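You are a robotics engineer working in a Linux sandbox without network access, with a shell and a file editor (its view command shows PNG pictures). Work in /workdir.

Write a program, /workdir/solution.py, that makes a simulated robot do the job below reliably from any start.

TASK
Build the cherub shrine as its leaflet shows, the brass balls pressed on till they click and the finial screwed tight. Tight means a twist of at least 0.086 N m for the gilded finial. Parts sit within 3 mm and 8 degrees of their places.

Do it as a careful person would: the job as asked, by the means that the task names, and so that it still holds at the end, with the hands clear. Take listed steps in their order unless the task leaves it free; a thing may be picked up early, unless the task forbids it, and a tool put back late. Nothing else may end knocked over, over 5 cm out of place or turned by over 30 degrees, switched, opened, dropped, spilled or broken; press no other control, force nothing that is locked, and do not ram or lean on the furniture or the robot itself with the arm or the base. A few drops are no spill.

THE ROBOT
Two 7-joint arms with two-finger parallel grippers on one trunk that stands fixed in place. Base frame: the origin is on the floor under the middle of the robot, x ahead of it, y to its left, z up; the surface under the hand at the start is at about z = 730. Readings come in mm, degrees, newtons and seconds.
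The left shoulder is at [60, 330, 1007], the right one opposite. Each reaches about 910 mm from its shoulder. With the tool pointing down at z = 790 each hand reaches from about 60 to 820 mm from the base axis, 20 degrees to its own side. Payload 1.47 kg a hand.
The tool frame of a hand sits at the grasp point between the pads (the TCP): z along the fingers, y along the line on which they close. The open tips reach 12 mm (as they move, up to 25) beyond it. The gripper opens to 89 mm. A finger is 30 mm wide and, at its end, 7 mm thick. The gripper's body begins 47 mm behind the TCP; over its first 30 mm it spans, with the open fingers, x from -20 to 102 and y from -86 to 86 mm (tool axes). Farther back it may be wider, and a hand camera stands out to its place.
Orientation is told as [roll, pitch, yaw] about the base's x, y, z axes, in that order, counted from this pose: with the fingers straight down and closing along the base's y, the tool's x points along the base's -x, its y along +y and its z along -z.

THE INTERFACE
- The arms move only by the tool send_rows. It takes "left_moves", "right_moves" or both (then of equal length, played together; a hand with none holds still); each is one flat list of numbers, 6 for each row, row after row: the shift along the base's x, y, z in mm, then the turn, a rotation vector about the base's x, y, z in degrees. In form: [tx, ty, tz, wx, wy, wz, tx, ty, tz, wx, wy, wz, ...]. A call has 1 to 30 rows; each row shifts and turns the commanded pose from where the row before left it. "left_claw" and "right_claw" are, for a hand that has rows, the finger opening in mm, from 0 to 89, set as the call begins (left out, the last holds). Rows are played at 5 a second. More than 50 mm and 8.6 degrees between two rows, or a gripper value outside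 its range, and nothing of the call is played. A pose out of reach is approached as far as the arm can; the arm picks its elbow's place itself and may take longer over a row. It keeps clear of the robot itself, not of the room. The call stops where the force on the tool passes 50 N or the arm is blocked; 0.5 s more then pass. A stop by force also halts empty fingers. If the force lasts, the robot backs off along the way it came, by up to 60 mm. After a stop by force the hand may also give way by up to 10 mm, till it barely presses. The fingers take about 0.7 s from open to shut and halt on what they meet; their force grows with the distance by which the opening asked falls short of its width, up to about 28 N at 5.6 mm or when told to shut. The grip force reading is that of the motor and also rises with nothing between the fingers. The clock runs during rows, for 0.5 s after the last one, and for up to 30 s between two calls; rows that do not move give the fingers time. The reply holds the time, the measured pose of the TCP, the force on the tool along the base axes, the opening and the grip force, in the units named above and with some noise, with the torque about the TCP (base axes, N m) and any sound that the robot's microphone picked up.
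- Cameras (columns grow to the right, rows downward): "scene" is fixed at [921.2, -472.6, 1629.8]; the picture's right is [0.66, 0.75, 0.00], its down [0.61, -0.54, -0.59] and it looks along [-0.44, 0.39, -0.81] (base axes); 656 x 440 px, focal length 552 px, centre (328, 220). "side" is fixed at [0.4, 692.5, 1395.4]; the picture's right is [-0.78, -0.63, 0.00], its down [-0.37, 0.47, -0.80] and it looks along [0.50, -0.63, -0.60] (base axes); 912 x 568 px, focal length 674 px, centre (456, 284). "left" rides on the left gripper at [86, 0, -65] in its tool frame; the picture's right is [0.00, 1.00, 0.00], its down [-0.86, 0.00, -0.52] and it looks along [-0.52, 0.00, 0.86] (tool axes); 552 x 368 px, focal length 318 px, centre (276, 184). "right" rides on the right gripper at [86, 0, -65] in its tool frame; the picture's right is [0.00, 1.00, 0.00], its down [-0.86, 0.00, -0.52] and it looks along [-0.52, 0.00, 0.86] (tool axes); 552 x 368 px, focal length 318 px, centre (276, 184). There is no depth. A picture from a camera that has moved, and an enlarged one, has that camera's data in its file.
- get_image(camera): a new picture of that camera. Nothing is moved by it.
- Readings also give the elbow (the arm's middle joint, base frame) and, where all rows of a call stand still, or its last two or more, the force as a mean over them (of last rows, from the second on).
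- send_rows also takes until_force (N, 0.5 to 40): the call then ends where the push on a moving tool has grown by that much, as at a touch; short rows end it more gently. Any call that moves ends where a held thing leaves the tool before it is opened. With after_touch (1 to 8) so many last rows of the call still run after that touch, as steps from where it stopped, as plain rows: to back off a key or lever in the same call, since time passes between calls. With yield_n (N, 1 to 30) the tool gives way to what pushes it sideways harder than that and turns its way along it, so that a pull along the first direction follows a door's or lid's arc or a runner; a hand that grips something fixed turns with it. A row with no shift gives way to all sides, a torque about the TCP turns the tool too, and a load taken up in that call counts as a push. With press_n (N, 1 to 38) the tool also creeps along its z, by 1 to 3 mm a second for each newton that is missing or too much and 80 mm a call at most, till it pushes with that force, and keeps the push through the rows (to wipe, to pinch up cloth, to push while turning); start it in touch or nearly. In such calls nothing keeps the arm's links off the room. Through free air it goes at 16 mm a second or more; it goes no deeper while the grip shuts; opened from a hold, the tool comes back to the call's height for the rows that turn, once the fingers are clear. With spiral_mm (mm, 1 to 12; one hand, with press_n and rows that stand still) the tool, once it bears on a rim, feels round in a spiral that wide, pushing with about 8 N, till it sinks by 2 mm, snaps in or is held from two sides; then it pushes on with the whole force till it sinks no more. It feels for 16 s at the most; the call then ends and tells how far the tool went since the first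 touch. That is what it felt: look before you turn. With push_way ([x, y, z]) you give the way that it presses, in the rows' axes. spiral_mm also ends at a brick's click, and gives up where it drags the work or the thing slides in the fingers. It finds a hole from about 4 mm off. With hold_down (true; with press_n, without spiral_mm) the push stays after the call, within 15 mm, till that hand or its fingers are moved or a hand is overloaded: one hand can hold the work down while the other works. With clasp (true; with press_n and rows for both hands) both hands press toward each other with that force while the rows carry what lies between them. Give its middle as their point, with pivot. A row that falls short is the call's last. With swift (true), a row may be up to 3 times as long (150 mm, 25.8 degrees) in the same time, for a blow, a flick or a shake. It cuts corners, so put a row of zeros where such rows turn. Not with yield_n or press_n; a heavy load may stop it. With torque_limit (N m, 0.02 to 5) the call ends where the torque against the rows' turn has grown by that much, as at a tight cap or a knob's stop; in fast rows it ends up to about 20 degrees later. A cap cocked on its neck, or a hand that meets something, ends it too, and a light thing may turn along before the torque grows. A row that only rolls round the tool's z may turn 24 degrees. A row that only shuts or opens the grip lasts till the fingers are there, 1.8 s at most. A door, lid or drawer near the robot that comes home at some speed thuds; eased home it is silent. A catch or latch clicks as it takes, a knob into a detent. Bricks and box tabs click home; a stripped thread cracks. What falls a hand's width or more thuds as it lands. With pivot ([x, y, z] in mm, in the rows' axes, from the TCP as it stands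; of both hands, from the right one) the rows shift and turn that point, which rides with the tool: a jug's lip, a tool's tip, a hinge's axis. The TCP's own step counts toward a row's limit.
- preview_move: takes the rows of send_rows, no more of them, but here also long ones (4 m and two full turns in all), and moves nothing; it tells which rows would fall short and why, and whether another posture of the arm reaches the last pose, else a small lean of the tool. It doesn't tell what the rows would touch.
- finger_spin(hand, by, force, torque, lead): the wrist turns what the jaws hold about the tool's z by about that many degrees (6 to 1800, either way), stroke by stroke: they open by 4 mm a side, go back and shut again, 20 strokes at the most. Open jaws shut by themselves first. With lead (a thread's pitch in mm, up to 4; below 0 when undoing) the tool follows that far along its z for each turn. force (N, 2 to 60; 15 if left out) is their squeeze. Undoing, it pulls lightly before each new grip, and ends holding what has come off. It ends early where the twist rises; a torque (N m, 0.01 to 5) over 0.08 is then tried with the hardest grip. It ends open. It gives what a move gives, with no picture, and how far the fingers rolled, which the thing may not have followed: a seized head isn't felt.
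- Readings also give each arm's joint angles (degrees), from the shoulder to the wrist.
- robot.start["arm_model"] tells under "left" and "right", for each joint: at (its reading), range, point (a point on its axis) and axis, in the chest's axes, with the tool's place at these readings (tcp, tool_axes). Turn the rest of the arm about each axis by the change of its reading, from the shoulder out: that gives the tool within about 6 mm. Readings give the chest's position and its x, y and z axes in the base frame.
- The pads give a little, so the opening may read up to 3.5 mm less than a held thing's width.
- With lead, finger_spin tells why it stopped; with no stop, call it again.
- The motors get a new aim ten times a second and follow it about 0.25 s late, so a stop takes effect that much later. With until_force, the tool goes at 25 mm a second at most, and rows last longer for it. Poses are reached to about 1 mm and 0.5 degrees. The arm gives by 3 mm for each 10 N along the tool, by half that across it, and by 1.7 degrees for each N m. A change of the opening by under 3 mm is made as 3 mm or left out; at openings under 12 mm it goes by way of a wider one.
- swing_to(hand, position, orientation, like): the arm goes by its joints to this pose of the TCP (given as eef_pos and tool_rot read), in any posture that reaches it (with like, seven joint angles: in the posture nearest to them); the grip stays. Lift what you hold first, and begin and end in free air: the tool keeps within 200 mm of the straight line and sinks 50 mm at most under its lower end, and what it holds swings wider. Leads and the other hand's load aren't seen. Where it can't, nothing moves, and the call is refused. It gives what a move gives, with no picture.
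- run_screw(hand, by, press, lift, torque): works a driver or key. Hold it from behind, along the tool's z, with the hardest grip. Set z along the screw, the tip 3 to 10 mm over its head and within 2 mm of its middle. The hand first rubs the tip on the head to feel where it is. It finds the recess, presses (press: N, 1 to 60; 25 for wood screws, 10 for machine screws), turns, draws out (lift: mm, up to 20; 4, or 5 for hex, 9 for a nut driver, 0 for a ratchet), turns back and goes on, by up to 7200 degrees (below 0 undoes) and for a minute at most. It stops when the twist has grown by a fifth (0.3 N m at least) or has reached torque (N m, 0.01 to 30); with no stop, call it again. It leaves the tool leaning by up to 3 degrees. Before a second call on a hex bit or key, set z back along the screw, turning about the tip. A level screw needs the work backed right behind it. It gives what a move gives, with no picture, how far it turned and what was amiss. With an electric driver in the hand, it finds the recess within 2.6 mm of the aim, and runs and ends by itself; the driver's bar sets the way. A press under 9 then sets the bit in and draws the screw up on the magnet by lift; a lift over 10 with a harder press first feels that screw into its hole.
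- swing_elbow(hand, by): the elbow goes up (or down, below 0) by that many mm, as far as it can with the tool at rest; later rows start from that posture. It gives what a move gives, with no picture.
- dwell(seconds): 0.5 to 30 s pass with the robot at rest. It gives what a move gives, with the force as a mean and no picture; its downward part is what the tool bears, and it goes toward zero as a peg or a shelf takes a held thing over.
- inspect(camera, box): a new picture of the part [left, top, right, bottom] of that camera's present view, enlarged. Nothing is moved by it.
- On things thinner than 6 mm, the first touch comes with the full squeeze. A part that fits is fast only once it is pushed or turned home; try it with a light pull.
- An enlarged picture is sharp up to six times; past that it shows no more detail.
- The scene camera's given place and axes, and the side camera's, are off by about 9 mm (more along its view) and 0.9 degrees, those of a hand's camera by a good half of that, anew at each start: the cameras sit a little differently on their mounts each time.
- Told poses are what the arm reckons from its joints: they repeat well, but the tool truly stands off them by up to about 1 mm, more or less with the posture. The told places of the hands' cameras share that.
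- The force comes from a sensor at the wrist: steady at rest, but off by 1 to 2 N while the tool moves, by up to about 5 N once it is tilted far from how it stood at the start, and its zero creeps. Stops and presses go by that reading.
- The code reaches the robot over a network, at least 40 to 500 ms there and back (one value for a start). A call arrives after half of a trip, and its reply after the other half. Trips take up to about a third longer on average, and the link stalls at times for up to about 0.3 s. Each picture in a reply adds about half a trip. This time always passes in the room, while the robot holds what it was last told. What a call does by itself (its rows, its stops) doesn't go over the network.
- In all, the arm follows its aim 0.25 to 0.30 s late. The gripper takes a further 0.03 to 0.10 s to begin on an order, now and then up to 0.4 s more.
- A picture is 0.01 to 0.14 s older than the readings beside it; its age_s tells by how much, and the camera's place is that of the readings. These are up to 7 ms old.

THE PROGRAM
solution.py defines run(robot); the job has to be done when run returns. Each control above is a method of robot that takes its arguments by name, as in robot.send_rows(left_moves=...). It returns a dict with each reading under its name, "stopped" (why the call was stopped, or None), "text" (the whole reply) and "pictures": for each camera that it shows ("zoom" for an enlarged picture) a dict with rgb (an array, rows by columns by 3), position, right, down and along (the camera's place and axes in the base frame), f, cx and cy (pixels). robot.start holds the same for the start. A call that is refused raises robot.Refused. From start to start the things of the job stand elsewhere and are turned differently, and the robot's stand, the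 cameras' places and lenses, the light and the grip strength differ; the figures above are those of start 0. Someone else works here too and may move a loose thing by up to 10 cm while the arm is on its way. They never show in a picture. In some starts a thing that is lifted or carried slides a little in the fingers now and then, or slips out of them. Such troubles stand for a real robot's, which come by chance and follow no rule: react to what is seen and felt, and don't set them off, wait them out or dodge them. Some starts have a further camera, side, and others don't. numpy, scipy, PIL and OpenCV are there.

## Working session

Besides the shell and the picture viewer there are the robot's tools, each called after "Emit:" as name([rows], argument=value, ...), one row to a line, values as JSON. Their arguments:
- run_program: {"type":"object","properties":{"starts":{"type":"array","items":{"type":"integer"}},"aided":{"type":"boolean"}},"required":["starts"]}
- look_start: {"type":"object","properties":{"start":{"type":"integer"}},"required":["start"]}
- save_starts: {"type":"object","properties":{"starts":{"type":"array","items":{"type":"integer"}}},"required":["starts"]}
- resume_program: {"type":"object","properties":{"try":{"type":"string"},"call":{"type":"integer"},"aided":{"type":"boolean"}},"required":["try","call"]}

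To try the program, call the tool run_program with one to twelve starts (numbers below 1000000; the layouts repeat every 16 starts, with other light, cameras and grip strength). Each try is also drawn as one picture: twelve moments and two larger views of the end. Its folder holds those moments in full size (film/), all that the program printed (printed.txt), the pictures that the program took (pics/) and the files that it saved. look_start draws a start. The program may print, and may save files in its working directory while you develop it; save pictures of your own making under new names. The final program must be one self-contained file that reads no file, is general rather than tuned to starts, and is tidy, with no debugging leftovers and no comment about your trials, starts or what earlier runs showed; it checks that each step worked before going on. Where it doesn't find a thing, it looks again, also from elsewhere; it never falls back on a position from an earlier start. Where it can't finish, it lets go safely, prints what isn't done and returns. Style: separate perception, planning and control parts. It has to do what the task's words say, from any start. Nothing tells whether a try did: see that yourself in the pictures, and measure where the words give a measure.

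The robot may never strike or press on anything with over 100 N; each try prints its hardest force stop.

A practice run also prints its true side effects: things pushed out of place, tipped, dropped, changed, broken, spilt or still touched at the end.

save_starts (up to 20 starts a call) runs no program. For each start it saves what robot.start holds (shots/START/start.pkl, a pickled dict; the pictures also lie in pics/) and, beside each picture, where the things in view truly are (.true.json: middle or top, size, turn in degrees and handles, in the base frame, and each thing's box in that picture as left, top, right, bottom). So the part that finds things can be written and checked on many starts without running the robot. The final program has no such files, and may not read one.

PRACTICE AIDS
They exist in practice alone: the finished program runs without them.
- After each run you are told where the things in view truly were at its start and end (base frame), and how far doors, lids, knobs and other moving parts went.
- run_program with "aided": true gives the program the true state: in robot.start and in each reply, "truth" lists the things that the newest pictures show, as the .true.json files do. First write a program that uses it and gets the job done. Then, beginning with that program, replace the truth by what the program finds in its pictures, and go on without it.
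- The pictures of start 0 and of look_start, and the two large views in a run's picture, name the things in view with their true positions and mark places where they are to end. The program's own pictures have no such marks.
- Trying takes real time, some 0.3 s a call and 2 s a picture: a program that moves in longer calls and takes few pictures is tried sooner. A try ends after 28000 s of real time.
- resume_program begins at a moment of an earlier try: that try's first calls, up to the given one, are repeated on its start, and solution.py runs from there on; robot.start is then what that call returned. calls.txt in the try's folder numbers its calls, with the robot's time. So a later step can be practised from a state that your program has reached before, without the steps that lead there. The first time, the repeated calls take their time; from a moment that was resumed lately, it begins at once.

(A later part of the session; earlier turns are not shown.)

```bash
cd /workdir; cat src/40_scene.py src/55_grasp.py src/58_route.py
```

```text
# ---------------------------------------------------------------------------
# Perception: what stands where
# ---------------------------------------------------------------------------

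LEVELS = (TABLE_HEIGHT, TABLE_HEIGHT + BOARD_THICKNESS)


def camera_mount(shots):
    """Where a hand's camera truly sits on it, from pictures of its fingers at known gaps."""
    poses, weights = [], []
    for view, gap in shots:
        body = Body(joined(fingers(gap, shape=FINGER)), np.eye(4))
        for reach in (5, 2, 0.4):
            result = fit(body, [view.from_tool(CAMERA)], [3, 3, 3, 0.6, 0.6, 0.6], reach, count=700)
            body.pose = result.pose
        poses.append(np.r_[result.pose[:3, 3], turn_between(np.eye(4), result.pose)])
        weights.append(result.support ** 4)
    mean = np.average(poses, 0, weights)
    return inverse(shift(*mean[:3]) @ turn(*mean[3:])) @ CAMERA


def find_bench(down, ahead):
    """The scene with its board and its leaflet, from views down and ahead; None if they don't show both."""
    carving = Carving(down, [], (100, -800), (1300, 800), 8)
    boards = proposals(carving, BOARD, LEVELS[:1], lambda points: points[:, 0] < 900, range(-20, 21, 4))
    for board in find(boards, down, [], 8, most=1):
        def behind(points):
            return (abs(transform(inverse(board.pose), points)[:, :2] - (300, 0)) < (110, 300)).all(1)

        leaflets = proposals(carving, LEAFLET, LEVELS[:1], behind, range(-120, -59, 4), least=0.15)
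        for leaflet in find(leaflets, down + ahead, [], 6, most=1):
            return Scene(board, leaflet)
    return None


def fit_held(held, view, gap, reach, inward=0.06):
    """A part's pose between the fingers, from a view in the tool's frame.

    It may have slid by about `reach` across the fingers and by about `inward` along them.
    A small part held by its faces is seen edge-on, which doesn't show how it is turned.
    """
    pads = (tip_reach(gap) - 5) * UP
    lean = 2.5 if held.kind is CASE or held.kind is DECK and gap < 40 else 0.3
    swing = 0.2 if held.kind in SMALL and gap < 10 else reach
    return fit(held, [view], [reach, 0.3, inward, lean, swing, lean], reach, pivot=pads, count=400)


class Scene:
    """The bench, the loose parts, and the shrine: its plinth and the parts seated so far.

    `doubts` are places where something was seen but not recognised.
    """

    def __init__(self, board, leaflet):
        self.board, self.leaflet = board, leaflet
        self.table, self.stands, self.wall = (Body(shape, board.pose) for shape in (TABLE, STANDS, WALL))
        self.loose, self.shrine, self.doubts = [], [], []

    def bodies(self, without=()):
        bodies = (self.table, self.board, self.stands, self.wall, self.leaflet, *self.shrine, *self.loose)
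        return [body for body in bodies if body not in without]

    def hiders(self, without=()):
        return self.bodies((self.table, self.wall, *without))

    def seat(self, step, like=None):
        """The step's part as it is to sit on the shrine; a round one is turned `like` a given part."""
        host = step.host if step.host < len(self.shrine) else 0
        pose = self.shrine[host].pose @ inverse(STEPS[host].seat) @ step.seat
        if like and step.kind.round:
            pose = pose @ turn(z=yaw_of(like.pose) - yaw_of(pose))
        return Thing(step.kind.shape, pose, step.kind)

    def target(self, step):
        """The step's part as it is to be let go."""
        seat = self.seat(step)
        return seat.at(shift(z=step.drop) @ seat.pose)

    def sunk(self, thing):
        """How far a part has to be lifted before it is free to move sideways."""
        seats = [self.seat(step) for step in STEPS[len(self.shrine):] if step.kind is thing.kind]
        at_seat = any(length((seat.middle - thing.middle)[:2]) < 10 for seat in seats)
        return thing.kind.engagement if at_seat else STAND_DEPTH

    def surplus(self, held=()):
        """For each kind, how many more of it are known than the steps to come need."""
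        counts = Counter(thing.kind for thing in (*self.loose, *held))
        counts.subtract(step.kind for step in STEPS[len(self.shrine):])
        return counts

    def move_host(self, host, pose):
        """Gives a part of the shrine a new pose and takes along what it carries."""
        motion = pose @ inverse(self.shrine[host].pose)
        self.shrine = [part.at(motion @ part.pose) if host in (0, number, STEPS[number].host) else part
                       for number, part in enumerate(self.shrine)]

    def follow_host(self, host, views, reaches):
        """Fits a part of the shrine anew and tells whether it is there."""
        thing = self.shrine[host]
        fits = [fit(thing, views, [reach, reach, 0, 0, 0, reach / 2], reach, self.hiders([thing]), count=500)
                for reach in reaches]
        best = max(fits, key=lambda result: result.support)
        if best.support > 0.3:
            self.move_host(host, best.pose)
        return best.support > 0.3

    def glance_at(self, seat, view):
        """A part as it sits, if one view leaves no doubt that it is in its seat."""
        result = fit(seat, [view], [1, 1, 0, 0, 0, 1], 1.5, self.hiders())
        part = seat.at(result.pose)
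        return part if result.support > 0.45 and length(part.middle - seat.middle) < 2 else None

    def examine(self, seat, views):
        """A part as views from several sides show it, in its seat or stuck above it."""
        hiders, engagement = self.hiders(), seat.kind.engagement
        fits = [fit(seat.at(shift(z=share * engagement) @ seat.pose), views, [reach] * 6, reach, hiders)
                for share, reach in ((0, 1.5), (0, 4), (0.5, 4), (1, 4))]
        best = max(fits, key=lambda result: result.support + 0.04 * (result is fits[0]))
        return replace(seat, pose=best.pose, support=best.support)

    def find_shrine(self, views):
        """Finds the shrine again after it has been moved and tells whether that worked."""
        plinth = self.shrine[0]
        whole = Kind("shrine", "gilded", joined([part.at(inverse(plinth.pose) @ part.pose) for part in self.shrine]))
        carving = Carving(views, [self.leaflet, *self.loose], plinth.middle[:2] - 260, plinth.middle[:2] + 260, 4)
        proposed = proposals(carving, whole, LEVELS[1:], lambda points: length(points - plinth.middle) < 150,
                             yaw_of(plinth.pose) + np.arange(-48, 49, 6), least=0.2)
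        proposed.append((0.4, Thing(whole.shape, plinth.pose, whole)))
        found = find(proposed, views, self.hiders(self.shrine), 5, most=1)
        if found:
            self.move_host(0, found[0].pose)
        return bool(found)

    def is_gone(self, thing, views):
        hiders = self.hiders([thing])
        _, result = recognise([thing], best_views(thing, views, hiders, 3), hiders, 2)
        return result.extent > 4 * thing.shape.radius and result.support < 0.22

    def take_stock(self, views, centre, radius):
        """Within a radius of a point: forgets the loose parts that are gone and finds those not yet known."""
        def within(points):
            return length((points - centre)[..., :2]) < radius

        def allowed(points):
            return (within(points) & (distance_to(floors, points - 2 * UP) < 4) & (self.wall.distance(points) > 40)
                    & (distance_to(self.hiders([self.stands]), points + 4 * UP) > -2.5))

        self.loose = [thing for thing in self.loose if not (within(thing.middle) and self.is_gone(thing, views))]
        self.doubts = [doubt for doubt in self.doubts if not within(doubt.middle)]
        for kind, pose in IN_STANDS:
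            guess = Thing(kind.shape, self.board.pose @ pose, kind)
            if within(guess.middle) and self.surplus()[kind] < 0 and not any(map(guess.is_like, self.loose)):
                self.loose += find([(0.38, guess)], views, self.hiders(), 4)
        floors = [self.table, self.board, *[part for part in self.shrine if part.kind in FLOORS]]
        levels = LEVELS + tuple(part.pose[2, 3] + height for part in floors[2:] for height in FLOORS[part.kind])
        low, high = self.table.bounds
        low, high = np.maximum(low - 80, centre - radius - 120)[:2], np.minimum(high + 80, centre + radius + 120)[:2]
        for kinds, cell, turns in ((LARGE, 4, 10), (SMALL, 2, 20)):
            surplus = self.surplus()
            kinds = [kind for kind in kinds if surplus[kind] < 0 or kind.colour == "brass" and kind in surplus]
            carving = Carving(views, [self.leaflet, *self.shrine, *self.loose], low, high, cell)
            proposed = [pair for kind in kinds
                        for pair in proposals(carving, kind, levels, allowed, range(0, 360, turns))]
            self.loose += find(proposed, views, self.hiders(), 1.25 * cell, rejected=self.doubts)
        self.doubts = [doubt for doubt in self.doubts if self.table.distance(doubt.middle[None] - 200 * UP)[0] < -40]
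        plinths = [thing for thing in self.loose if thing.kind is PLINTH]
        if plinths:
            self.shrine = [max(plinths, key=lambda thing: thing.support)]
            self.loose = [thing for thing in self.loose if thing not in plinths]
# ---------------------------------------------------------------------------
# Planning: grasps, and the moves that bring a part to its seat
# ---------------------------------------------------------------------------

TILTS = np.arange(-150, 151, 7.5)
STANDOFF = 70.0
LIFT = 30.0
REGRASP_COST = 25.0
BLIND_COST = 12.0


@dataclass(eq=False)
class Grasp:
    """The tool's pose in a part's frame, and the width that it holds."""

    tool: np.ndarray
    width: float
    cost: float

    @property
    def opening(self):
        return min(self.width + 11, WIDEST)


@lru_cache(maxsize=None)
def grasps_of(kind):
    grasps = []
    for grip in kind.grips:
        pads = [(0, depth) for depth in grip.depths] + [(side * aside, grip.depths[-1]) for aside in grip.asides for side in SIDES]
        for flip, (aside, depth) in itertools.product([0] if kind.round else [0, 180], pads):
            tools = (shift(*grip.centre) @ turn(*grip.turned) @ turn(z=flip) @ DOWN @ [turn(y=tilt) for tilt in TILTS]
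                     @ shift(aside, 0, depth - tip_reach(grip.width)))
            room = clearance(carried_balls(tools, hand_balls(grip.width + 5)), [Body(kind.shape, np.eye(4))], 1)
            cost = grip.cost + 0.4 * (grip.depths[0] - depth + abs(aside))
            grasps += [Grasp(tool, grip.width, cost) for tool in tools[room > 0.7]]
    return grasps


def equivalents(thing):
    """The poses that a part can be said to have, given its symmetry and the panel's play in a slot."""
    if thing.kind is PANEL:
        return thing.pose @ [turned(np.eye(4), (lean, 0, 0), 100 * UP) for lean in (0, -2, 2)]
    if not thing.kind.round:
        return thing.pose[None]
    poses = []
    for pose in [thing.pose, thing.pose @ turned(np.eye(4), (180, 0, 0), thing.shape.middle)][:1 + thing.kind.reversible]:
        row, step = (0, 15) if abs(pose[2, 2]) > 0.9 else (2, 180)
        first = np.degrees(np.arctan2(pose[row, 1], pose[row, 0]))
        poses += [pose @ turn(z=first + spin) for spin in range(0, 360, step)]
    return np.array(poses)


def leanings(thing):
    """The poses in which a part can be let go so that it comes to rest as it does.

    A round part may lean on its rim, since it rights itself.
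    """
    if not thing.kind.round:
        return equivalents(thing)
    corners, most = thing.shape.corners, 24
    if abs(thing.pose[2, 2]) > 0.9:
        rim = corners[corners[:, 2] < 0.1, 0].max()
        most = min(most, 0.6 * np.degrees(np.arctan2(rim, thing.shape.middle[2])))
    under = np.r_[thing.middle[:2], thing.corners[:, 2].min()]
    poses = [turned(pose, side * most * pose[:3, 1], under) for side in (0, *SIDES) for pose in equivalents(thing)]
    return np.array([shift(z=under[2] - transform(pose, corners)[:, 2].min()) @ pose for pose in poses])


def robot_bodies(arm, arms):
    """What of the robot is in an arm's way while the other arm rests."""
    return [TRUNK] + [each.column for each in arms] + [each.parked for each in arms if each is not arm]


def strain(spare):
    """The cost of coming near the end of an arm's range."""
    return np.where(spare > 3, 60 / np.clip(spare, 3, 30) - 2, np.inf)


def access(arm, kind, poses, bodies, sunk):
    """For each grasp of a part: the least cost of the arm's holding it at one of the poses, and the tool's pose.

    The hand comes or goes along its fingers when empty. With the part it goes straight up or
    down, at least as far as the part is `sunk` into its seat.
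    """
    grasps = grasps_of(kind)
    askew = abs(abs(poses[:, 2, 2]) - abs(poses[0, 2, 2])) > 1e-4
    middle = transform(poses[0], kind.shape.middle)
    tools = poses @ np.array([grasp.tool for grasp in grasps])[:, None]
    openings = np.repeat([grasp.opening for grasp in grasps], tools.shape[1])
    flat = tools.reshape(-1, 4, 4)
    lean = angle_between(flat[:, :3, 2], -UP)
    spares, rooms, stance = np.full(len(flat), 90.0), np.where(lean < 65, 8.0, 0), np.zeros((len(flat), 7))
    for back, up in ((0, 0), (STANDOFF, 0), (0, sunk + LIFT), (0, sunk + 3), (10, 0), (30, 0)):
        live = np.flatnonzero((rooms > 0.8) & (spares > 3))
        poses = shift(z=up) @ flat[live] @ shift(z=-back)
        if max(back, up - sunk) > 10:
            poses = arm.within_reach(poses)
        postures, spare = arm.postures(poses)
        if not back + up:
            stance[live] = postures
        spares[live] = np.minimum(spares[live], spare * (abs(postures - stance[live]).max(1) < 45))
        for opening in set(openings[live]):
            same = (openings[live] == opening) & (spares[live] > 3)
            balls = np.concatenate([carried_balls(poses[same], hand_balls(opening)), arm.balls(postures[same])], 1)
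            room = clearance(balls, bodies, 8) if back + up else 8.0 * (clearance(balls, bodies, 1) > 0.8)
            rooms[live[same]] = np.minimum(rooms[live[same]], room)
    costs = np.where(rooms > 0.8, 0.1 * lean + strain(spares) + 24 / np.maximum(rooms, 0.8) - 3, np.inf)
    live = np.flatnonzero(np.isfinite(costs))
    eyes = (flat[live] @ shift(z=-STANDOFF) @ CAMERA)[:, :3, 3]
    sights = middle + 0.6 * kind.shape.radius * unit(eyes - middle)
    costs[live] += BLIND_COST * np.any([body.hides(sights, eyes) for body in bodies], axis=0)
    costs = costs.reshape(tools.shape[:2]) + 3 * askew
    return costs.min(1), tools[range(len(tools)), costs.argmin(1)]


@dataclass
class Move:
    """One arm takes a part and leaves it as `goal`."""

    cost: float
    arm: Arm
    thing: Thing
    goal: Thing
    grasp: Grasp
    pick: np.ndarray
    place: np.ndarray


NO_MOVE = Move(np.inf, *[None] * 6)


def free_places(scene, thing, count):
    """Places on the board, apart from each other, with room to set a part down and take it again."""
    margin = 0.7 * thing.shape.radius + 25
    axes = [np.arange(-half + margin, half - margin, 12) for half in BOARD.shape.high[:2]]
    places = transform(scene.board.pose, np.stack(np.meshgrid(*axes, 0), -1).reshape(-1, 3))
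    others = scene.hiders([scene.board, thing])
    room = np.min([body.distance(places + 8 * UP, 1) for body in others], axis=0) - 0.8 * thing.shape.radius
    others += [scene.seat(step) for step in STEPS[len(scene.shrine):]]
    headroom = np.min([body.distance(places + 120 * UP, 1) for body in others], axis=0)
    merits = np.minimum(room, 50) + 0.4 * np.minimum(headroom, 150) - 0.08 * length(places[:, :2] - (470, 0))
    merits[room < 12] = -np.inf
    chosen = []
    while len(chosen) < count and np.isfinite(merits.max()):
        chosen.append(places[merits.argmax()])
        merits[length(places - chosen[-1]) < 110] = -np.inf
    return chosen


class Planner:
    """Finds the moves that bring a part to a seat, in the scene as it stands."""

    def __init__(self, scene, arms, seat=None):
        self.scene, self.arms, self.seat, self._known = scene, arms, seat, {}

    def _access(self, arm, part, thing, variants):
        if (arm, thing, variants) not in self._known:
            bodies = self.scene.bodies([part]) + robot_bodies(arm, self.arms)
            costs, tools = access(arm, thing.kind, variants(thing), bodies, self.scene.sunk(thing))
            if thing is self.seat:
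                lean = angle_between(tools[:, :3, 2], -UP)
                costs += 0.012 * lean ** 2
                off_axis = length((tools[:, :3, 3] - thing.middle)[:, :2])
                most = {FINIAL: 2, BALL: 16, CASE: 16}.get(thing.kind, np.inf)
                costs[np.maximum(lean, off_axis) > most] = np.inf
            self._known[arm, thing, variants] = costs, tools
        return self._known[arm, thing, variants]

    def holding(self, holder, part, grasp):
        """Takes note that an arm holds a part already."""
        for arm in self.arms:
            costs = [0 if arm is holder and other is grasp else np.inf for other in grasps_of(part.kind)]
            self._known[arm, part, equivalents] = np.array(costs), [None] * len(costs)

    def move(self, part, start, goal):
        """The cheapest single move of a part from one pose to another."""
        grasps, moves = grasps_of(part.kind), []
        for arm in self.arms:
            taking, picks = self._access(arm, part, start, equivalents)
            leaving, places = self._access(arm, part, goal, equivalents if goal is self.seat else leanings)
            costs = taking + leaving + [grasp.cost for grasp in grasps]
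            best = costs.argmin()
            moves.append(Move(costs[best], arm, start, goal, grasps[best], picks[best], places[best]))
        return min(moves, key=lambda move: move.cost)

    def stopovers(self, part, rest):
        """The part as it could be set down on the way."""
        yaws = [0] if part.kind.round and rest == STANDING else range(0, 360, 45)
        return [part.at(shift(*place) @ turn(z=yaw) @ resting(part.kind, rest))
                for place in free_places(self.scene, part, 3) for yaw in yaws]

    def move_aside(self, part):
        """The cheapest move that leaves a part on a free place."""
        rests = {STANDING, *part.kind.rests} - {ON_ITS_TIP, UPENDED}
        goals = [goal for rest in rests for goal in self.stopovers(part, rest)]
        return min((self.move(part, part, goal) for goal in goals), key=lambda move: move.cost, default=NO_MOVE)

    def first_move(self, parts):
        """The first move on the cheapest way of any of the parts to the seat, with the whole way's cost."""
        remaining = {self.seat: 0.0}

        def onward(part, start):
            moves = [self.move(part, start, goal) for goal, cost in remaining.items() if np.isfinite(cost)]
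            moves = [replace(move, cost=move.cost + remaining[move.goal]) for move in moves]
            return min(moves, key=lambda move: move.cost)

        lying = LYING if self.seat.kind.round or parts[0].pose[2, 1] > 0 else ON_ITS_BACK
        rests = [rest for rest in (STANDING, lying) if rest in self.seat.kind.rests]
        for hops, rest in enumerate((*rests, None), 1):
            best = min((onward(part, part) for part in parts), key=lambda move: move.cost)
            if best.cost < hops * (REGRASP_COST + 8) or rest is None:
                return best
            remaining.update({stopover: REGRASP_COST + onward(best.thing, stopover).cost
                              for stopover in self.stopovers(best.thing, rest)})


def one_of_pair(scene, arms, pair):
    """Of two like parts for the next two steps, the one to use first so that the other can follow."""
    def cost_of(order):
        future, cost = copy.copy(scene), 0
        for part in order:
            seat = future.seat(STEPS[len(future.shrine)])
            cost += min(Planner(future, arms, seat).first_move([part]).cost, 2000 if part is order[0] else 1000)
            future.shrine, future.loose = [*future.shrine, seat], [each for each in future.loose if each is not part]
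        return cost

    return min(pair, pair[::-1], key=cost_of)[0]


def tool_for(held, goal, near):
    """The tool's pose, close to `near`, that brings a part held in its frame to a goal."""
    if not held.kind.round:
        return goal.pose @ inverse(held.pose)
    axis, wanted = (near @ held.pose)[:3, 2], goal.pose[:3, 2]
    tool = turned(near, unit(np.cross(axis, wanted)) * angle_between(axis, wanted))
    return shift(*goal.middle - transform(tool, held.middle)) @ tool
# ---------------------------------------------------------------------------
# Planning: ways through free air, and places to look from
# ---------------------------------------------------------------------------

MARGIN = 25.0


def load_balls(gap, held):
    """Balls that cover the hand and the part in it, in the tool's frame."""
    if held is None:
        return hand_balls(round(gap))
    axes = [np.linspace(low, high, int((high - low) / 30) + 2) for low, high in zip(held.shape.low, held.shape.high)]
    points = transform(held.pose, np.stack(np.meshgrid(*axes), -1).reshape(-1, 3))
    return np.r_[hand_balls(round(gap)), np.c_[points, np.ones(len(points))]]


def room_at(arm, postures, load, bodies):
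    balls = np.concatenate([carried_balls(arm.tools(postures), load), arm.balls(postures)], 1)
    return clearance(balls, bodies, MARGIN)


def swing_is_clear(arm, start, end, load, bodies, margin):
    """Whether the joints can go straight from one posture to another; near its ends the way may be tight."""
    postures = np.linspace(start, end, int(abs(end - start) @ (5, 5, 3, 4, 2, 2, 1) / 6) + 3)
    places, room = arm.tools(postures)[:, :3, 3], room_at(arm, postures, load, bodies)
    needed = np.min([room[index] + 0.2 * length(places - places[index]) for index in (0, -1)], axis=0)
    bulge = length(places - np.linspace(places[0], places[-1], len(places))).max()
    sag = places[[0, -1], 2].min() - places[:, 2].min()
    return bulge < 170 and sag < 35 and (room > 0.85 * np.minimum(needed, margin) - 1).all()


def route(arm, start, goal, load, bodies, margin=MARGIN):
    """The poses through which an arm can swing from a posture to a goal, or None."""
    here = arm.tools(start[None])[0]
    halfway = arm.tools((start + arm.postures(goal[None])[0]) / 2)[0]
    poses = [here, goal]
    for pose, up, inward in itertools.product((here, goal, halfway), (0, 40, 90, 160, 250), (-90, 0, 70, 160)):
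        poses.append(shift(*up * UP + inward * unit((arm.shoulder - pose[:3, 3]) * (1, 1, 0))) @ pose)
    poses += [shift(*transform(turn(z=bearing), (80, 0, 30))) @ pose
              for pose in (here, goal) for bearing in range(0, 360, 45)]
    poses += [pose @ shift(z=-back) for pose in (here, goal) for back in (60, 130)]
    poses = np.array(poses + [arm.rest])
    postures, spare = arm.postures(poses)
    postures[0] = start
    usable = (spare > 3) & (room_at(arm, postures, load, bodies) >= margin) | (np.arange(len(poses)) < 2)
    poses, postures = poses[usable], postures[usable]
    places = poses[:, :3, 3]
    times = 1.3 + abs(postures[:, None] - postures).max(-1) / 55 + length(places[:, None] - places) / 200
    checked = set()
    while True:
        totals, next_of = csgraph.dijkstra(times, indices=1, return_predecessors=True)
        if np.isinf(totals[0]):
            return route(arm, start, goal, load, bodies, 0.45 * margin) if margin > 10 else None
        stops = [0]
        while stops[-1] != 1:
            stops.append(next_of[stops[-1]])
        for leg in zip(stops, stops[1:]):
            if leg not in checked and not swing_is_clear(arm, *postures[list(leg)], load, bodies, margin):
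                times[leg] = times[leg[::-1]] = np.inf
                break
            checked.add(leg)
        else:
            return poses[stops[1:]]


def viewpoint(arm, start, point, distance, load, bodies, earlier=()):
    """The cost and the tool's pose of the best look down at a point, from elsewhere than the earlier eyes."""
    slants = [(0, 0)] + list(itertools.product((15, 30, 45), range(0, 360, 45)))
    cameras = np.array([shift(*point) @ turn(z=bearing) @ turn(y=slant) @ turn(z=roll - bearing) @ DOWN @ shift(z=-distance)
                        for slant, bearing in slants for roll in range(0, 360, 30)])
    tools, eyes = cameras @ inverse(CAMERA), cameras[:, :3, 3]
    postures, spare = arm.postures(tools)
    costs = strain(spare) + 0.2 * angle_between(eyes - point, UP) + abs(postures - start).max(1) / 55
    for eye in earlier:
        costs += 0.6 * np.maximum(30 - angle_between(eyes - point, eye - point), 0)
    sights = np.linspace(point + 40 * unit(eyes - point), eyes, 12, axis=1)
    costs += 15 - clearance(np.dstack([sights, np.zeros(sights.shape[:2])]), bodies, 15)
    costs[room_at(arm, postures, load, bodies) < MARGIN] = np.inf
    return costs.min(), tools[costs.argmin()]


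def vantages(arm, above, load, bodies):
    """Poses beside the one above a seat, in free air, the nearest first."""
    ahead = turn(z=yaw_of(above))
    offsets = sorted(itertools.product(range(-135, 136, 45), range(-135, 136, 45), (0, 40, 100)), key=length)
    tools = np.array([shift(*transform(ahead, offset)) @ above for offset in offsets])
    postures, spare = arm.postures(tools)
    usable = (spare > 3) & (abs(postures - postures[0]).max(1) < 60) & (room_at(arm, postures, load, bodies) > 15)
    usable[0] = True
    return tools[usable]
```

```bash
cd /workdir; cat src/20_kit.py src/30_fit.py; cat dev/harness.py
```

```text
# ---------------------------------------------------------------------------
# What is known beforehand: the robot, the bench, the kit and its leaflet
# ---------------------------------------------------------------------------

DOWN = np.diag([-1.0, 1.0, -1.0, 1.0])
CAMERA = shift(86, 0, -65) @ turn(y=-31.1) @ turn(z=90)
WIDEST = 89.0
SIDES = (-1, 1)


def box(width, depth, bottom, top, x=0.0, y=0.0, **options):
    return Prism(rectangle(width, depth, x, y), bottom, top, **options)


def rod(radius, bottom, top, x=0.0, y=0.0):
    profile = [(0, bottom), (radius, bottom), (radius, top - 1.2), (radius - 1, top), (0, top)]
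    return Lathe(profile, shift(x, y), sides=24)


def tip_reach(gap):
    """How far the fingertips reach beyond the TCP."""
    return np.sqrt(55 ** 2 - ((gap - 18) / 2) ** 2) - 30


def _finger():
    def layer(half_width, root, tip, corner, inner, outer):
        angles = np.linspace(0, np.pi / 2, 4)
        bend = corner * np.c_[np.cos(angles) - 1, np.sin(angles) - 1] + (half_width, tip)
        return plate(np.r_[[(-half_width, root), (half_width, root)], bend, bend[::-1] * (-1, 1)], inner, outer)

    exact = Shape(layer(14.7, -38.7, -1.33, 2.7, 0.2, 2), layer(16.05, -40.1, 0, 4, 2, 7.15),
                  layer(7.7, -48, -7.6, 6, 7.15, 14.27), box(24, 14, -60, -40.5, y=10, drawn=False))
    return exact, Shape(box(33, 8, -41, 0.3, y=3.4), box(17, 8, -41, -7, y=10.5), box(32, 18, -60, -38, y=9))


FINGER, FINGER_HULL = _finger()


def fingers(gap, tool=np.eye(4), shape=FINGER_HULL):
    return [Body(shape, tool @ turn(z=angle) @ shift(0, gap / 2, tip_reach(gap))) for angle in (0, 180)]


@lru_cache
def hand_balls(gap):
    """Balls (x, y, z, radius) that cover the hand, the bulky ones with room to spare."""
    finger = [(x, 3.4, z, 3.6) for x in (-12.4, -6.2, 0, 6.2, 12.4) for z in (-3.6, -10)]
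    finger += [(x, 3.4, z, 3.8) for x in (-12.4, 12.4) for z in (-17, -24, -31)]
    finger += [(0, 7.4, z, 7.4) for z in (-14, -23, -32)]
    finger += [(-8, 10, -44, 10), (8, 10, -44, 10), (0, 23, -57, 11), (0, 37, -68, 12), (0, 29, -84, 13)]
    finger = np.array(finger) + (0, gap / 2, tip_reach(max(gap - 10, 18)), 0)
    body = [(x, y, -62, 18) for x in (-11, 11) for y in (-36, -18, 0, 18, 36)]
    body += [(0, y, z, radius) for y in (-22, 22) for z, radius in ((-88, 36), (-116, 39), (-146, 42))]
    body += [(0, 0, -178, 56), (-43, 0, -92, 22), (-43, 0, -112, 22),
             (95, 0, -82, 24), (72, 0, -98, 13), (54, 0, -110, 13)]
    return np.r_[finger, finger * (1, -1, 1, 1), body]


TRUNK = Body(Shape(rod(85, 700, 1600, -30), box(290, 900, 600, 745, 10)), np.eye(4))


@dataclass
class Grip:
    """A place to hold a part. Unturned, the fingers point down and close along the part's y.

    `depths` are how far the fingertips may go past the centre, the best first.
    """

    centre: tuple
    width: float
    depths: tuple
    asides: tuple = ()
    turned: tuple = (0, 0, 0)
    cost: float = 0.0


@dataclass(eq=False)
class Kind:
    """A kind of part. Its origin is the middle of its underside and its front faces -y.

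    `rests` are the turns in which it can lie still, `engagement` is how far it slides
    onto or into its seat, and `play` is how closely it has to be brought over that.
    """

    name: str
    colour: str
    shape: Shape
    grips: tuple = ()
    engagement: float = 0.0
    rests: tuple = ((0, 0, 0),)
    round: bool = False
    reversible: bool = False
    play: float = 0.5


STANDING, LYING, ON_ITS_BACK, ON_ITS_TIP, UPENDED = ((angle, 0, 0) for angle in (0, 90, -90, 119, 180))

# The bench is told from the middle of its board's top, with x away from the robot.
TABLE_HEIGHT, BOARD_THICKNESS, STAND_DEPTH = 730.0, 12.0, 14.0
BOARD = Kind("board", "board", Shape(box(330, 740, -BOARD_THICKNESS, 0)))
STANDS = Shape(box(24, 110, 0, 8, 130, -300), box(21.6, 49.6, 0, 9, 50, -290),
               *[box(19.6, 31.4, 0, STAND_DEPTH, x, -145) for x in (50, 120)],
               *[box(28, 28, 0, 12.5, -30, y) for y in (-262, -318)])
TABLE = Shape(box(820, 1190, -300, -BOARD_THICKNESS, 197, -100))
WALL = Shape(box(2400, 600, -300, 1200, 200, -995))
LEAFLET = Kind("leaflet", "print", Shape(
    Prism(rectangle(424, 3, 0, 1.5), 1.7, 304, pose=turn(x=-30)),
    Prism([(3, 0), (152, 0), (152, 258)], -210, 210, pose=turn(z=90) @ turn(x=90), drawn=False)))

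RODS = [(70 * side, y) for y in (50, -10) for side in SIDES]
PINS = [(66 * side, -48) for side in SIDES]

PLINTH = Kind("plinth", "dark", Shape(
    box(190, 140, 0, 0.01), box(190, 140, 0, 10.6, drawn=False),
    box(188.1, 138.1, 11.6, 11.7, holes=[rectangle(184.25, 134.25)]),
    box(181.5, 131.5, 10, 19.6, drawn=False), box(181.5, 131.5, 19.6, 19.7, holes=[rectangle(37.8, 9.5, 0, -51.7)]),
    *[rod(2.3, 20, 70, *place) for place in RODS], *[rod(2.3, 20, 26.8, *place) for place in PINS]))

_HALF_LEG = [(2.8, 0), (10.05, 0), (10.45, 1), (10.45, 4), (8.45, 6), (9.85, 10.5)]
LEG = Kind("leg", "brass", Shape(Lathe(_HALF_LEG + [(10.45, 15)] + [(r, 30 - z) for r, z in _HALF_LEG[::-1]])),
           [Grip((0, 0, 18), 21, (13, 6), (6, 10.5))], 50, (STANDING, LYING), round=True, reversible=True, play=0.7)

_LUG = [(-14, 12), (14, 12), (14, 22), (7, 27.5), (0, 29.5), (-7, 27.5), (-14, 22)]
DECK = Kind("deck", "dark", Shape(
    box(164, 84, 0, 12, holes=[rectangle(98.5, 52, 0, 8), rectangle(95.4, 11.5, 0, -26)]
        + [oval(6.15, 6.15, x, y - 20) for x, y in RODS]),
    box(110, 76, 0, 4, drawn=False),
    *[Prism(_LUG, 72, 80, pose=turn(z=90 * side) @ turn(x=90)) for side in SIDES]),
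    [Grip((0, 0, 7), 84, (5.5,), (20, 40))]
    + [Grip((76 * side, 0, 21), 8, (7,), turned=(0, 0, 90), cost=12) for side in SIDES], 20, play=0.9)

CASE = Kind("timer case", "gilded", Shape(
    Taper(arch(93.8, 0, 123.7), arch(81.3, 0, 117.7), -25, 25),
    *[box(27.2, 13.8, 82, 98, 56.4 * side, 4, holes=[rectangle(15.2, 7.2, 59 * side, 4)]) for side in SIDES],
    Lathe([(0, 119), (9.8, 119), (9.8, 125), (0, 125)]), rod(2.8, 125, 148)),
    [Grip((0, 0, 108), 50, (14,)), Grip((0, 0, 138), 6, (10, 5), turned=(0, 0, 90), cost=6),
     Grip((0, 0, 142), 6, (6,), (10.5,), turned=(0, 0, 90), cost=25)]
    + [Grip((66 * side, 4, 90), 16, (7,), turned=(90 * face, 0, 0), cost=10) for side in SIDES for face in SIDES],
    8, (STANDING, LYING, ON_ITS_BACK))

BALL = Kind("ball", "brass", Shape(Lathe(
    [(0, 10), (2.5, 10), (2.5, 1.2), (3.5, 0), (8, 0), (8, 0.8), (9.1, 5), (9.55, 8.7), (9.3, 12.8),
     (7.1, 16.8), (3.7, 18.8), (0, 19.8)])),
    [Grip((0, 0, 9), 19, (7.5, 5.5), (6, 10.5))], 8, (STANDING, LYING, UPENDED), round=True, play=0.7)

PANEL = Kind("cherub panel", "dark", Shape(
    plate(arch(93.4, 8, 131.5), 0.2, 3.2), box(94, 10, 0, 8), plate(oval(84, 72, 0, 48), -11, 0.2, drawn=False)),
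    [Grip((0, 1.7, 127), 3, (4,), (5,))], 8, (ON_ITS_BACK, LYING))

_WING = [(-6.9, 13.7), (6.9, 13.7), (16.3, 17.4), (21.8, 15.8), (24.8, 21.5), (32.5, 22.3), (33.6, 29.7),
         (42.8, 33.2), (42.7, 40), (52, 47.5), (48.7, 53), (57.8, 67.2), (38, 65), (18.5, 59.5),
         (4.2, 49.2), (-4.9, 32.3)]
_TAB = [(-6.35, 0), (6.35, 0), (7, 0.65), (7, 13.7), (-7, 13.7), (-7, 0.65)]
WING = Kind("wing", "white", Shape(plate(_WING, -2.8, 2.8), plate(_TAB, -3, 3)),
            [Grip((12, 0, 37), 5.6, (12, 6)), Grip((21, 0, 38), 38.5, (2,), (13.5,), turned=(42, 42, 83), cost=60)],
            14, (LYING, ON_ITS_BACK), play=0.4)

TOOTH = 22.5
_TEETH = [transform(turn(z=TOOTH * tooth), (*corner, 0))[:2]
          for tooth in range(16) for corner in ((16.1, -2.1), (19, -1), (19, 1), (16.1, 2.1))]
COG = Kind("cog", "red", Shape(
    Prism(_TEETH, 0, 2.9, [oval(22, 22)]), Lathe([(3.27, 0), (8, 0), (8, 11), (7, 12), (3.27, 12)])),
    [Grip((0, 0, 9), 16, (5, 3.5), (6, 10.5)), Grip((0, 0, 2), 37, (1.5,), cost=8)], 23, round=True)

FINIAL = Kind("finial", "brass", Shape(Lathe(
    [(0, 12), (3.2, 12), (3.2, 0), (12.2, 0), (12.8, 1.5), (12.8, 12.7), (4, 19.7), (5.5, 24), (1, 33.7), (0, 33.7)])),
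    [Grip((0, 0, 8.5), 25.6, (7, 5), (6, 10.5))], 11, (STANDING, LYING, ON_ITS_TIP), round=True)

CUP = Kind("cup", "brass", Shape(Lathe(
    [(0, 8), (2.7, 8), (2.7, 0), (11, 0), (11, 2), (7.5, 4), (7.5, 9), (11, 11), (11, 23), (8.3, 23), (7.4, 22),
     (7.4, 11.2), (0, 11.2)])),
    [Grip((0, 0, 17), 22, (9, 5), (6, 10.5)), Grip((0, 0, 11), 22, (6,), (10.5,), cost=6)],
    7, (STANDING, LYING, UPENDED), round=True)

CANDLE = Kind("candle", "white", Shape(Lathe(
    [(0, 0), (7, 0), (7, 44.6), (4.7, 47.5), (0.5, 49.5), (0.5, 53.4), (0, 53.4)])),
    [Grip((0, 0, 32), 14, (13, 4), (6, 10.5))], 12, (STANDING, LYING), round=True)

MEDALLION = Kind("medallion", "dark", Shape(
    plate(oval(55.7, 31.2, 0, 27.7, 40), -2.5, 2.5), box(35.8, 7.8, 0, 13.7),
    plate(oval(53, 29.6, 0, 27.7, 40), -2.7, 2.7, holes=[oval(49.3, 26.6, 0, 27.7, 40)])),
    [Grip((0, 0, 31), 5, (12, 6)), Grip((0, 0, 27.7), 56, (10, 5), (8,), turned=(0, 0, 90), cost=3),
     Grip((0, 0, 27.7), 56, (2.2,), (13.5,), turned=(0, 0, 90), cost=60)],
    9, (STANDING, ON_ITS_BACK))

LARGE = (PLINTH, DECK, CASE, PANEL)
SMALL = (LEG, BALL, CUP, FINIAL, CANDLE, COG, WING, MEDALLION)
FLOORS = {PLINTH: (20,), DECK: (4, 12)}
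IN_STANDS = [(PANEL, shift(130, -300) @ turn(z=-90)), (MEDALLION, shift(50, -290) @ turn(z=-90)),
             *[(WING, shift(x, -145, 0.4) @ turn(z=-90) @ turn(y=3)) for x in (50, 120)]]


@dataclass(eq=False)
class Step:
    """A part, its seat as told from the plinth, and the number of the step whose part guides it.

    Where the fingers can't follow it all the way, it is left to sink the last `drop` by itself.
    """

    kind: Kind
    seat: np.ndarray
    host: int = 0
    drop: float = 0.0


STEPS = [
    Step(PLINTH, np.eye(4)),
    *[Step(LEG, shift(*place, 20)) for place in RODS],
    Step(DECK, shift(0, 20, 50)),
    *[Step(BALL, shift(*place, 62)) for place in RODS],
    Step(CASE, shift(0, 27.7, 54), 5),
    Step(PANEL, shift(0, -6, 54), 5, drop=3),
    Step(WING, shift(59, 31.7, 138), 10),
    Step(WING, shift(-59, 31.7, 138) @ turn(z=180), 10),
    Step(COG, shift(0, 27.7, 179), 10),
    Step(FINIAL, shift(0, 27.7, 191), 10),
    *[Step(CUP, shift(*place, 20)) for place in PINS],
    *[Step(CANDLE, shift(*place, 31.2), host) for place, host in zip(PINS, (16, 17))],
    Step(MEDALLION, shift(0, -51.7, 11)),
]
# ---------------------------------------------------------------------------
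# Perception: fitting a shape's edges to pictures
# ---------------------------------------------------------------------------

OPPONENT = np.array([[0.33, 0.34, 0.33], [0.7, -0.7, 0.0], [0.4, 0.4, -0.8]], np.float32)


class View:
    """A picture with its camera.

    `doubt` is how far the camera may stand off its pose, and `cast` is the hue in which
    it shows the board.
    """

    def __init__(self, picture, pose, hiders=(), doubt=0.3, cast=(0, 0)):
        self.pose, self.hiders, self.doubt, self.cast = pose, list(hiders), doubt, cast
        self.focal = picture["f"]
        self.centre = np.array([picture["cx"], picture["cy"]]) - 0.5
        self.rgb = np.ascontiguousarray(picture["rgb"])

    @property
    def eye(self):
        return self.pose[:3, 3]

    def from_tool(self, mount, hiders=()):
        """The same picture, told in the frame of the tool that carries the camera."""
        view = copy.copy(self)
        view.pose, view.hiders, view.doubt = mount, list(hiders), 0
        return view

    def project(self, points):
        local = (points - self.eye) @ self.pose[:3, :3]
        return self.centre + self.focal * local[..., :2] / np.maximum(local[..., 2:], 1e-3)

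    def contains(self, points, border=3):
        pixels = self.project(points)
        return ((pixels > border) & (pixels < np.array(self.rgb.shape[1::-1]) - 1 - border)).all(-1)

    def pixel_size(self, point):
        return max((point - self.eye) @ self.pose[:3, 2], 60) / self.focal

    def on_level(self, pixels, z):
        """Where the rays through pixels meet a level plane."""
        rays = (pixels - self.centre) / self.focal @ self.pose[:3, :2].T + self.pose[:3, 2]
        return self.eye + rays * (z - self.eye[2]) / np.minimum(rays[..., 2:], -1e-3)

    def visible(self, points, bodies=()):
        seen = self.contains(points)
        for body in (*bodies, *self.hiders):
            if seen.any():
                seen[seen] = ~body.hides(points[seen], self.eye)
        return seen


@lru_cache(maxsize=12)
def slopes_of(view, blur):
    """A view's colour gradients at one scale, and the gradient that counts as a faint edge."""
    smooth = cv2.GaussianBlur(cv2.transform(view.rgb.astype(np.float32), OPPONENT), (0, 0), blur)
    across, down = (cv2.Sobel(smooth, -1, *order, scale=blur / 3) for order in ((1, 0), (0, 1)))
    grain = np.percentile(length(across[::7, ::7]), 35)
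    return across, down, 2 * grain + 0.02 * smooth[..., 0] + 0.4


class Trace:
    """A body's visible edges in one view, and the picture's edges beside them."""

    def __init__(self, body, view, hiders=(), count=300):
        self.view = view
        eye = transform(inverse(body.pose), view.eye)
        inside = view.contains(transform(body.pose, body.shape.contour(eye, 200)[0])).mean()
        points, ways, normals, self.spacing = body.shape.contour(eye, int(count / max(inside, 0.1)))
        lifted = transform(body.pose, points + 0.35 * normals)
        seen = view.visible(lifted, [body, *hiders])
        self.points, self.ways = points[seen], ways[seen]
        self.pixel = view.pixel_size(lifted[seen].mean(0) if seen.any() else body.middle)

    def search(self, pose, spread):
        """Finds the edges of the picture to both sides of each point."""
        view = self.view
        self.spread = max(spread, 0.9 * self.pixel)
        self.origins = transform(pose, self.points)
        ways = self.ways @ pose[:3, :3].T
        self.sides = unit(np.cross(ways, self.origins - view.eye))
        pixels = view.project(self.origins)
        along = unit(view.project(self.origins + ways) - pixels).astype(np.float32)[:, None, None]
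        step = max(self.spread / 6, 0.7 * self.pixel)
        half = int(3 * self.spread / step) + 2
        offsets = np.arange(-half, half + 1) * step
        places = pixels[:, None] + (view.project(self.origins + self.sides) - pixels)[:, None] * offsets[:, None]
        blur = 1.0 if step < 1.6 * self.pixel else 2.5
        across, down, faint = (interpolate(image, places) for image in slopes_of(view, blur))
        crossing = length(across * along[..., 1] - down * along[..., 0])
        skew = length(across * along[..., 0] + down * along[..., 1])
        before, here, after = crossing[:, :-2], crossing[:, 1:-1], crossing[:, 2:]
        peak = (here > before) & (here >= after)
        power = np.maximum(here ** 2 - 6 * skew[:, 1:-1] ** 2, 0) * peak
        self.quality = power / (here ** 2 + faint[:, 1:-1] ** 2)
        self.pull = self.quality * np.sqrt(np.minimum(here / faint[:, 1:-1], 9))
        self.offsets = offsets[1:-1] + peak * step * (after - before) / (4 * here - 2 * (before + after) + 1e-6)

    def _nearness(self, pose):
        gone = ((transform(pose, self.points) - self.origins) * self.sides).sum(1)
        gaps = self.offsets - gone[:, None]
        return gaps, np.exp(-0.5 * (gaps / self.spread) ** 2)

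    def misses(self, pose):
        """For each point: the way to its likely edge, and the trust in that."""
        gaps, nearness = self._nearness(pose)
        weights = nearness * self.pull
        total = weights.sum(1)
        return (weights * gaps).sum(1) / (total + 1e-9), total / (total + 0.4)

    def support(self, pose):
        """For each point: how well the picture has an edge there, from 0 to 1."""
        return (self._nearness(pose)[1] * self.quality).max(1, initial=0)


@dataclass
class Fit:
    """A fitted pose, the share of its edges that the pictures bear out, and their length."""

    pose: np.ndarray
    support: float
    extent: float

    @property
    def evidence(self):
        return (self.support - 0.2) * np.sqrt(self.extent)


def fit(body, views, slack, reach, hiders=(), pivot=None, count=300):
    """Moves a body till its edges lie on those in the views.

    `slack` is how far it is expected to be off: three shifts and three turns about its
    middle or a `pivot`. Edges are sought from about `reach` away.
    """
    frame = shift(*(body.middle if pivot is None else pivot))
    spreads = np.geomspace(max(reach, 0.3), 0.25, 2 + int(np.log2(max(reach, 0.3) / 0.25)))
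    doubts = np.r_[slack, np.repeat([view.doubt for view in views], 3)]
    prior = 1 / np.maximum(doubts, 1e-4) ** 2
    state, pose, traces = np.zeros(len(prior)), body.pose, []
    for stage, spread in enumerate(spreads):
        if stage in (0, len(spreads) - 2):
            traces = [Trace(Body(body.shape, pose), view, hiders, count) for view in views]
        drifts = state[6:].reshape(-1, 3)
        for trace, drift in zip(traces, drifts):
            trace.search(shift(*drift) @ pose, spread)
        for _ in range(3):
            normal, pull = np.diag(prior), -prior * state
            for index, (trace, drift) in enumerate(zip(traces, drifts)):
                misses, trust = trace.misses(shift(*drift) @ pose)
                levers = np.radians(np.cross(trace.origins - frame[:3, 3], trace.sides))
                rows = np.c_[trace.sides, levers, trace.sides]
                weighted = rows.T * trust / (2 * trace.spread ** 2)
                own = np.r_[:6, 6 + 3 * index:9 + 3 * index]
                normal[np.ix_(own, own)] += weighted @ rows
                pull[own] += weighted @ misses
            state += np.linalg.solve(normal, pull)
            pose = frame @ shift(*state[:3]) @ turn(*state[3:6]) @ inverse(frame) @ body.pose
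    extent = sum(len(trace.points) * trace.spacing for trace in traces)
    borne = sum(trace.support(shift(*drift) @ pose).sum() * trace.spacing
                for trace, drift in zip(traces, state[6:].reshape(-1, 3)))
    return Fit(pose, borne / (extent + 2), extent)


def firmness(body, view, hiders, point):
    """How well a view fixes a standing body's place near a point: the length of edge for the worst direction."""
    trace = Trace(body, view, hiders, 200)
    points = transform(body.pose, trace.points)
    sides = unit(np.cross(trace.ways @ body.pose[:3, :3].T, points - view.eye))
    rows = np.c_[sides[:, :2], np.cross(points - point, sides)[:, 2] / 30]
    return np.linalg.eigvalsh(rows.T @ rows)[0] * trace.spacing

# ======================= development harness (not part of the final program) =======================
import pickle, time, os, traceback, functools, io
np.set_printoptions(precision=2, suppress=True, linewidth=200)
def _vec(T): return np.r_[T[:3,3], turn_between(np.eye(4), T)]
class _P(pickle.Pickler):
    def persistent_id(self, o):
        if isinstance(o, _Proxy): return 'ROBOT'
        if isinstance(o, Grasp): return next(f'grasps_of({_IDS[id(k)]})[{grasps_of(k).index(o)}]' for k in {s.kind for s in STEPS} if any(o.width == g.width for g in k.grips) and o in grasps_of(k))
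        return _IDS.get(id(o))
class _U(pickle.Unpickler):
    def persistent_load(self, k): return _H.get('robot') if k == 'ROBOT' else eval(k, globals())
def _dump(o, f):
    with open(f, 'wb') as h: _P(h).dump(o)
def _load(f): return _U(open(f, 'rb')).load()
_H = dict(n=0, k=0, t0=time.time())
_IDS = {}
for _n, _o in list(globals().items()):
    if isinstance(_o, (Kind, Shape)) or isinstance(_o, type) and _o.__module__ == Kind.__module__: _IDS[id(_o)] = _n
    if isinstance(_o, Kind): _IDS[id(_o.shape)] = _n + '.shape'
for _n, _o in enumerate(STEPS): _IDS[id(_o)] = f'STEPS[{_n}]'
def _log(*a):
    with open('log.txt', 'a') as f: _print(*a, file=f)
import builtins; _print = builtins.print
def print(*a):
    _log('>>', *a)
    if not str(a[0]).startswith(' '): _print(_H['n'], *a)
def _track(r):
    for t in r.get('truth') or []:
        if 'centre' not in t: continue
        known = _H.setdefault('seen', {}).setdefault(t['name'], []); m = np.array(t['centre'])
        if all(length(m - k) > 8 for k in known):
            known.append(m); _log('  TRUE', t['name'], m, t.get('yaw'), t.get('tilt'), len(known))
    _H['truth'] = r.get('truth')
class _Proxy:
    def __init__(s, r): _track(r.start); s.r = r; s.start = r.start; s.Refused = r.Refused
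    def __getattr__(s, name):
        def f(**k):
            side = k.get('hand') or k.get('camera') or ('left' if 'left_moves' in k else 'right' if 'right_moves' in k else _H.get('side', 'left')); _H['side'] = side
            d = {a.replace(side + '_', ''): (f"{len(v)//6}x{np.reshape(v, (-1, 6)).sum(0).round(1).tolist()}" if a.endswith('moves') else np.round(v, 1).tolist() if not isinstance(v, (str, bool)) else v) for a, v in k.items() if a not in ('like', 'hand', 'camera')}
            _H['n'] += 1
            try: r = getattr(s.r, name)(**k)
            except s.Refused as e: _log(_H['n'], name, d, 'REFUSED', e); raise
            if side + '_eef_pos' in r:
                extra = ' '.join(l for l in r['text'].split('\n') if not l.startswith(('time_s', 'left_', 'right_', 'chest', 'left joints', 'right joints'))).replace('the force on the tool changed by as much as was asked', 'TOUCH').split('; the commanded pose')[0]
                g = lambda n: str(r.get(side + '_' + n)).replace(', ', ' ')
                _log(_H['n'], 't%.0f/%.0f' % (r['time_s'], time.time() - _H['t0']), side[0], name, '' if name in ('dwell', 'swing_to') else str(d).replace("'", '').replace(', ', ' '), '->', g('eef_pos'), g('tool_rot'), 'F' + g('force'), 'g' + g('finger_gap'), 'T' + g('wrist_torque') if r.get('stopped') or 'press_n' in k else '', extra)
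                _H['t'] = r['time_s']
            else: _log(_H['n'], side[0], name, d)
            if name in ('get_image', 'inspect'): _track(r)
            return r
        return f
def _draw(view, body, hiders, size=(400, 300)):
    im = (255 * (view.rgb / 255.) ** .7).astype(np.uint8)
    uv = view.project(body.corners); lo, hi = np.clip([uv.min(0), uv.max(0)], 0, im.shape[1::-1])
    k = min(np.array(size) / (hi - lo + 30)); o = np.array(size) / 2 - k * (lo + hi) / 2
    im = cv2.warpAffine(im, np.c_[k * np.eye(2), o], size, flags=cv2.INTER_CUBIC)
    t = Trace(body, view, hiders, 500); t.search(body.pose, .25)
    for u, q in zip(np.round(view.project(t.origins) * k + o).astype(int), t.support(body.pose)):
        if 0 <= u[0] < size[0] and 0 <= u[1] < size[1]: im[u[1], u[0]] = (0, 90, 255) if q > .4 else (255, 0, 0)
    return im
def _note(tag, body, result, views, hiders, args):
    _H['k'] += 1; os.makedirs('fits', exist_ok=True); name = f"fits/{_H['n']:04d}_{_H['k']:03d}_{tag}_{body.kind.name.split()[-1]}"
    d = np.r_[transform(result.pose, body.shape.middle) - body.middle, turn_between(body.pose, result.pose)]
    _log('  FIT', name[5:], 'sup %.2f ext %.0f' % (result.support, result.extent), 'moved', d.round(2))
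    if views: cv2.imwrite(name + '.png', _draw(views[-1], Body(body.shape, result.pose), hiders)[..., ::-1])
    _dump(args, name + '.pkl')
_fit, _recognise = fit, recognise
import sys as _sys
def fit(body, views, slack, reach, hiders=(), **k):
    r = _fit(body, views, slack, reach, hiders, **k); who = _sys._getframe(1).f_code.co_name
    if 'robot' in _H and who not in ('fitted', 'camera_mount'): _note(who, body, r, views, hiders, (body, views, slack, reach, hiders, k, r))
    return r
def recognise(guesses, views, hiders, reach):
    t, r = _recognise(guesses, views, hiders, reach); who = _sys._getframe(1).f_code.co_name
    if 'robot' in _H and who != 'find': _note(who, guesses[0], r, views, hiders, (guesses, views, hiders, reach))
    return t, r
def _wrap(cls, name, before=None, after=None):
    f = getattr(cls, name)
    @functools.wraps(f)
    def g(*a, **k):
        if 'robot' not in _H: return f(*a, **k)
        if before: before(*a, **k)
        t = time.process_time(); r = f(*a, **k)
        if after: after(r, time.process_time() - t, *a, **k)
        return r
    setattr(cls, name, g)
def _ck(tag):
    def f(*a, **k):
        os.makedirs('ck', exist_ok=True); _dump(a, f"ck/{_H['n']:04d}_{tag}.pkl"); _log('CK', _H['n'], tag, *[x.kind.name for x in a if isinstance(x, Step)])
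    return f
def _desc(t): return f"{t.kind.name} {t.middle.round().astype(int).tolist()} up{t.pose[2,2]:.1f} s{t.support:.2f}"
for _n in ('do', 'seat', 'insert', 'screw_on', 'recover', 'check_seat'): _wrap(Builder, _n, _ck(_n))
_wrap(Scene, 'take_stock', _ck('stock'), lambda r, t, s, v, c, rad: _log('STOCK %.1fs' % t, {k.name: n for k, n in s.surplus().items() if n}, '; '.join(_desc(x) for x in s.shrine[:1] + s.loose if length((x.middle - c)[:2]) < rad)))
_wrap(Builder, 'pick', lambda b, h, m: _log('MOVE', m.arm.side, _desc(m.thing), '->', m.goal.middle.round(), 'cost %.1f' % m.cost, 'w', m.grasp.width, 'lean', angle_between(m.pick[:3, 2], -UP).round(), angle_between(m.place[:3, 2], -UP).round()))
_wrap(Builder, 'peck', None, lambda r, t, b, h, home: _log('>> peck', h.held.kind.name, 'IN' if r < ENTERED[h.held.kind] else 'rim', h.way_to(home).round(2)))
_run = run
def run(robot):
    _H['robot'] = robot = _Proxy(robot); t0 = time.time()
    try: (_resume if '_resume' in globals() else _run)(robot)
    except Exception: _print(_H['n'], traceback.format_exc()[-700:]); _log(traceback.format_exc())
    _print('calls', _H['n'], 'robot s', _H.get('t'), 'real %.0f cpu %.0f' % (time.time() - t0, time.process_time()))
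```

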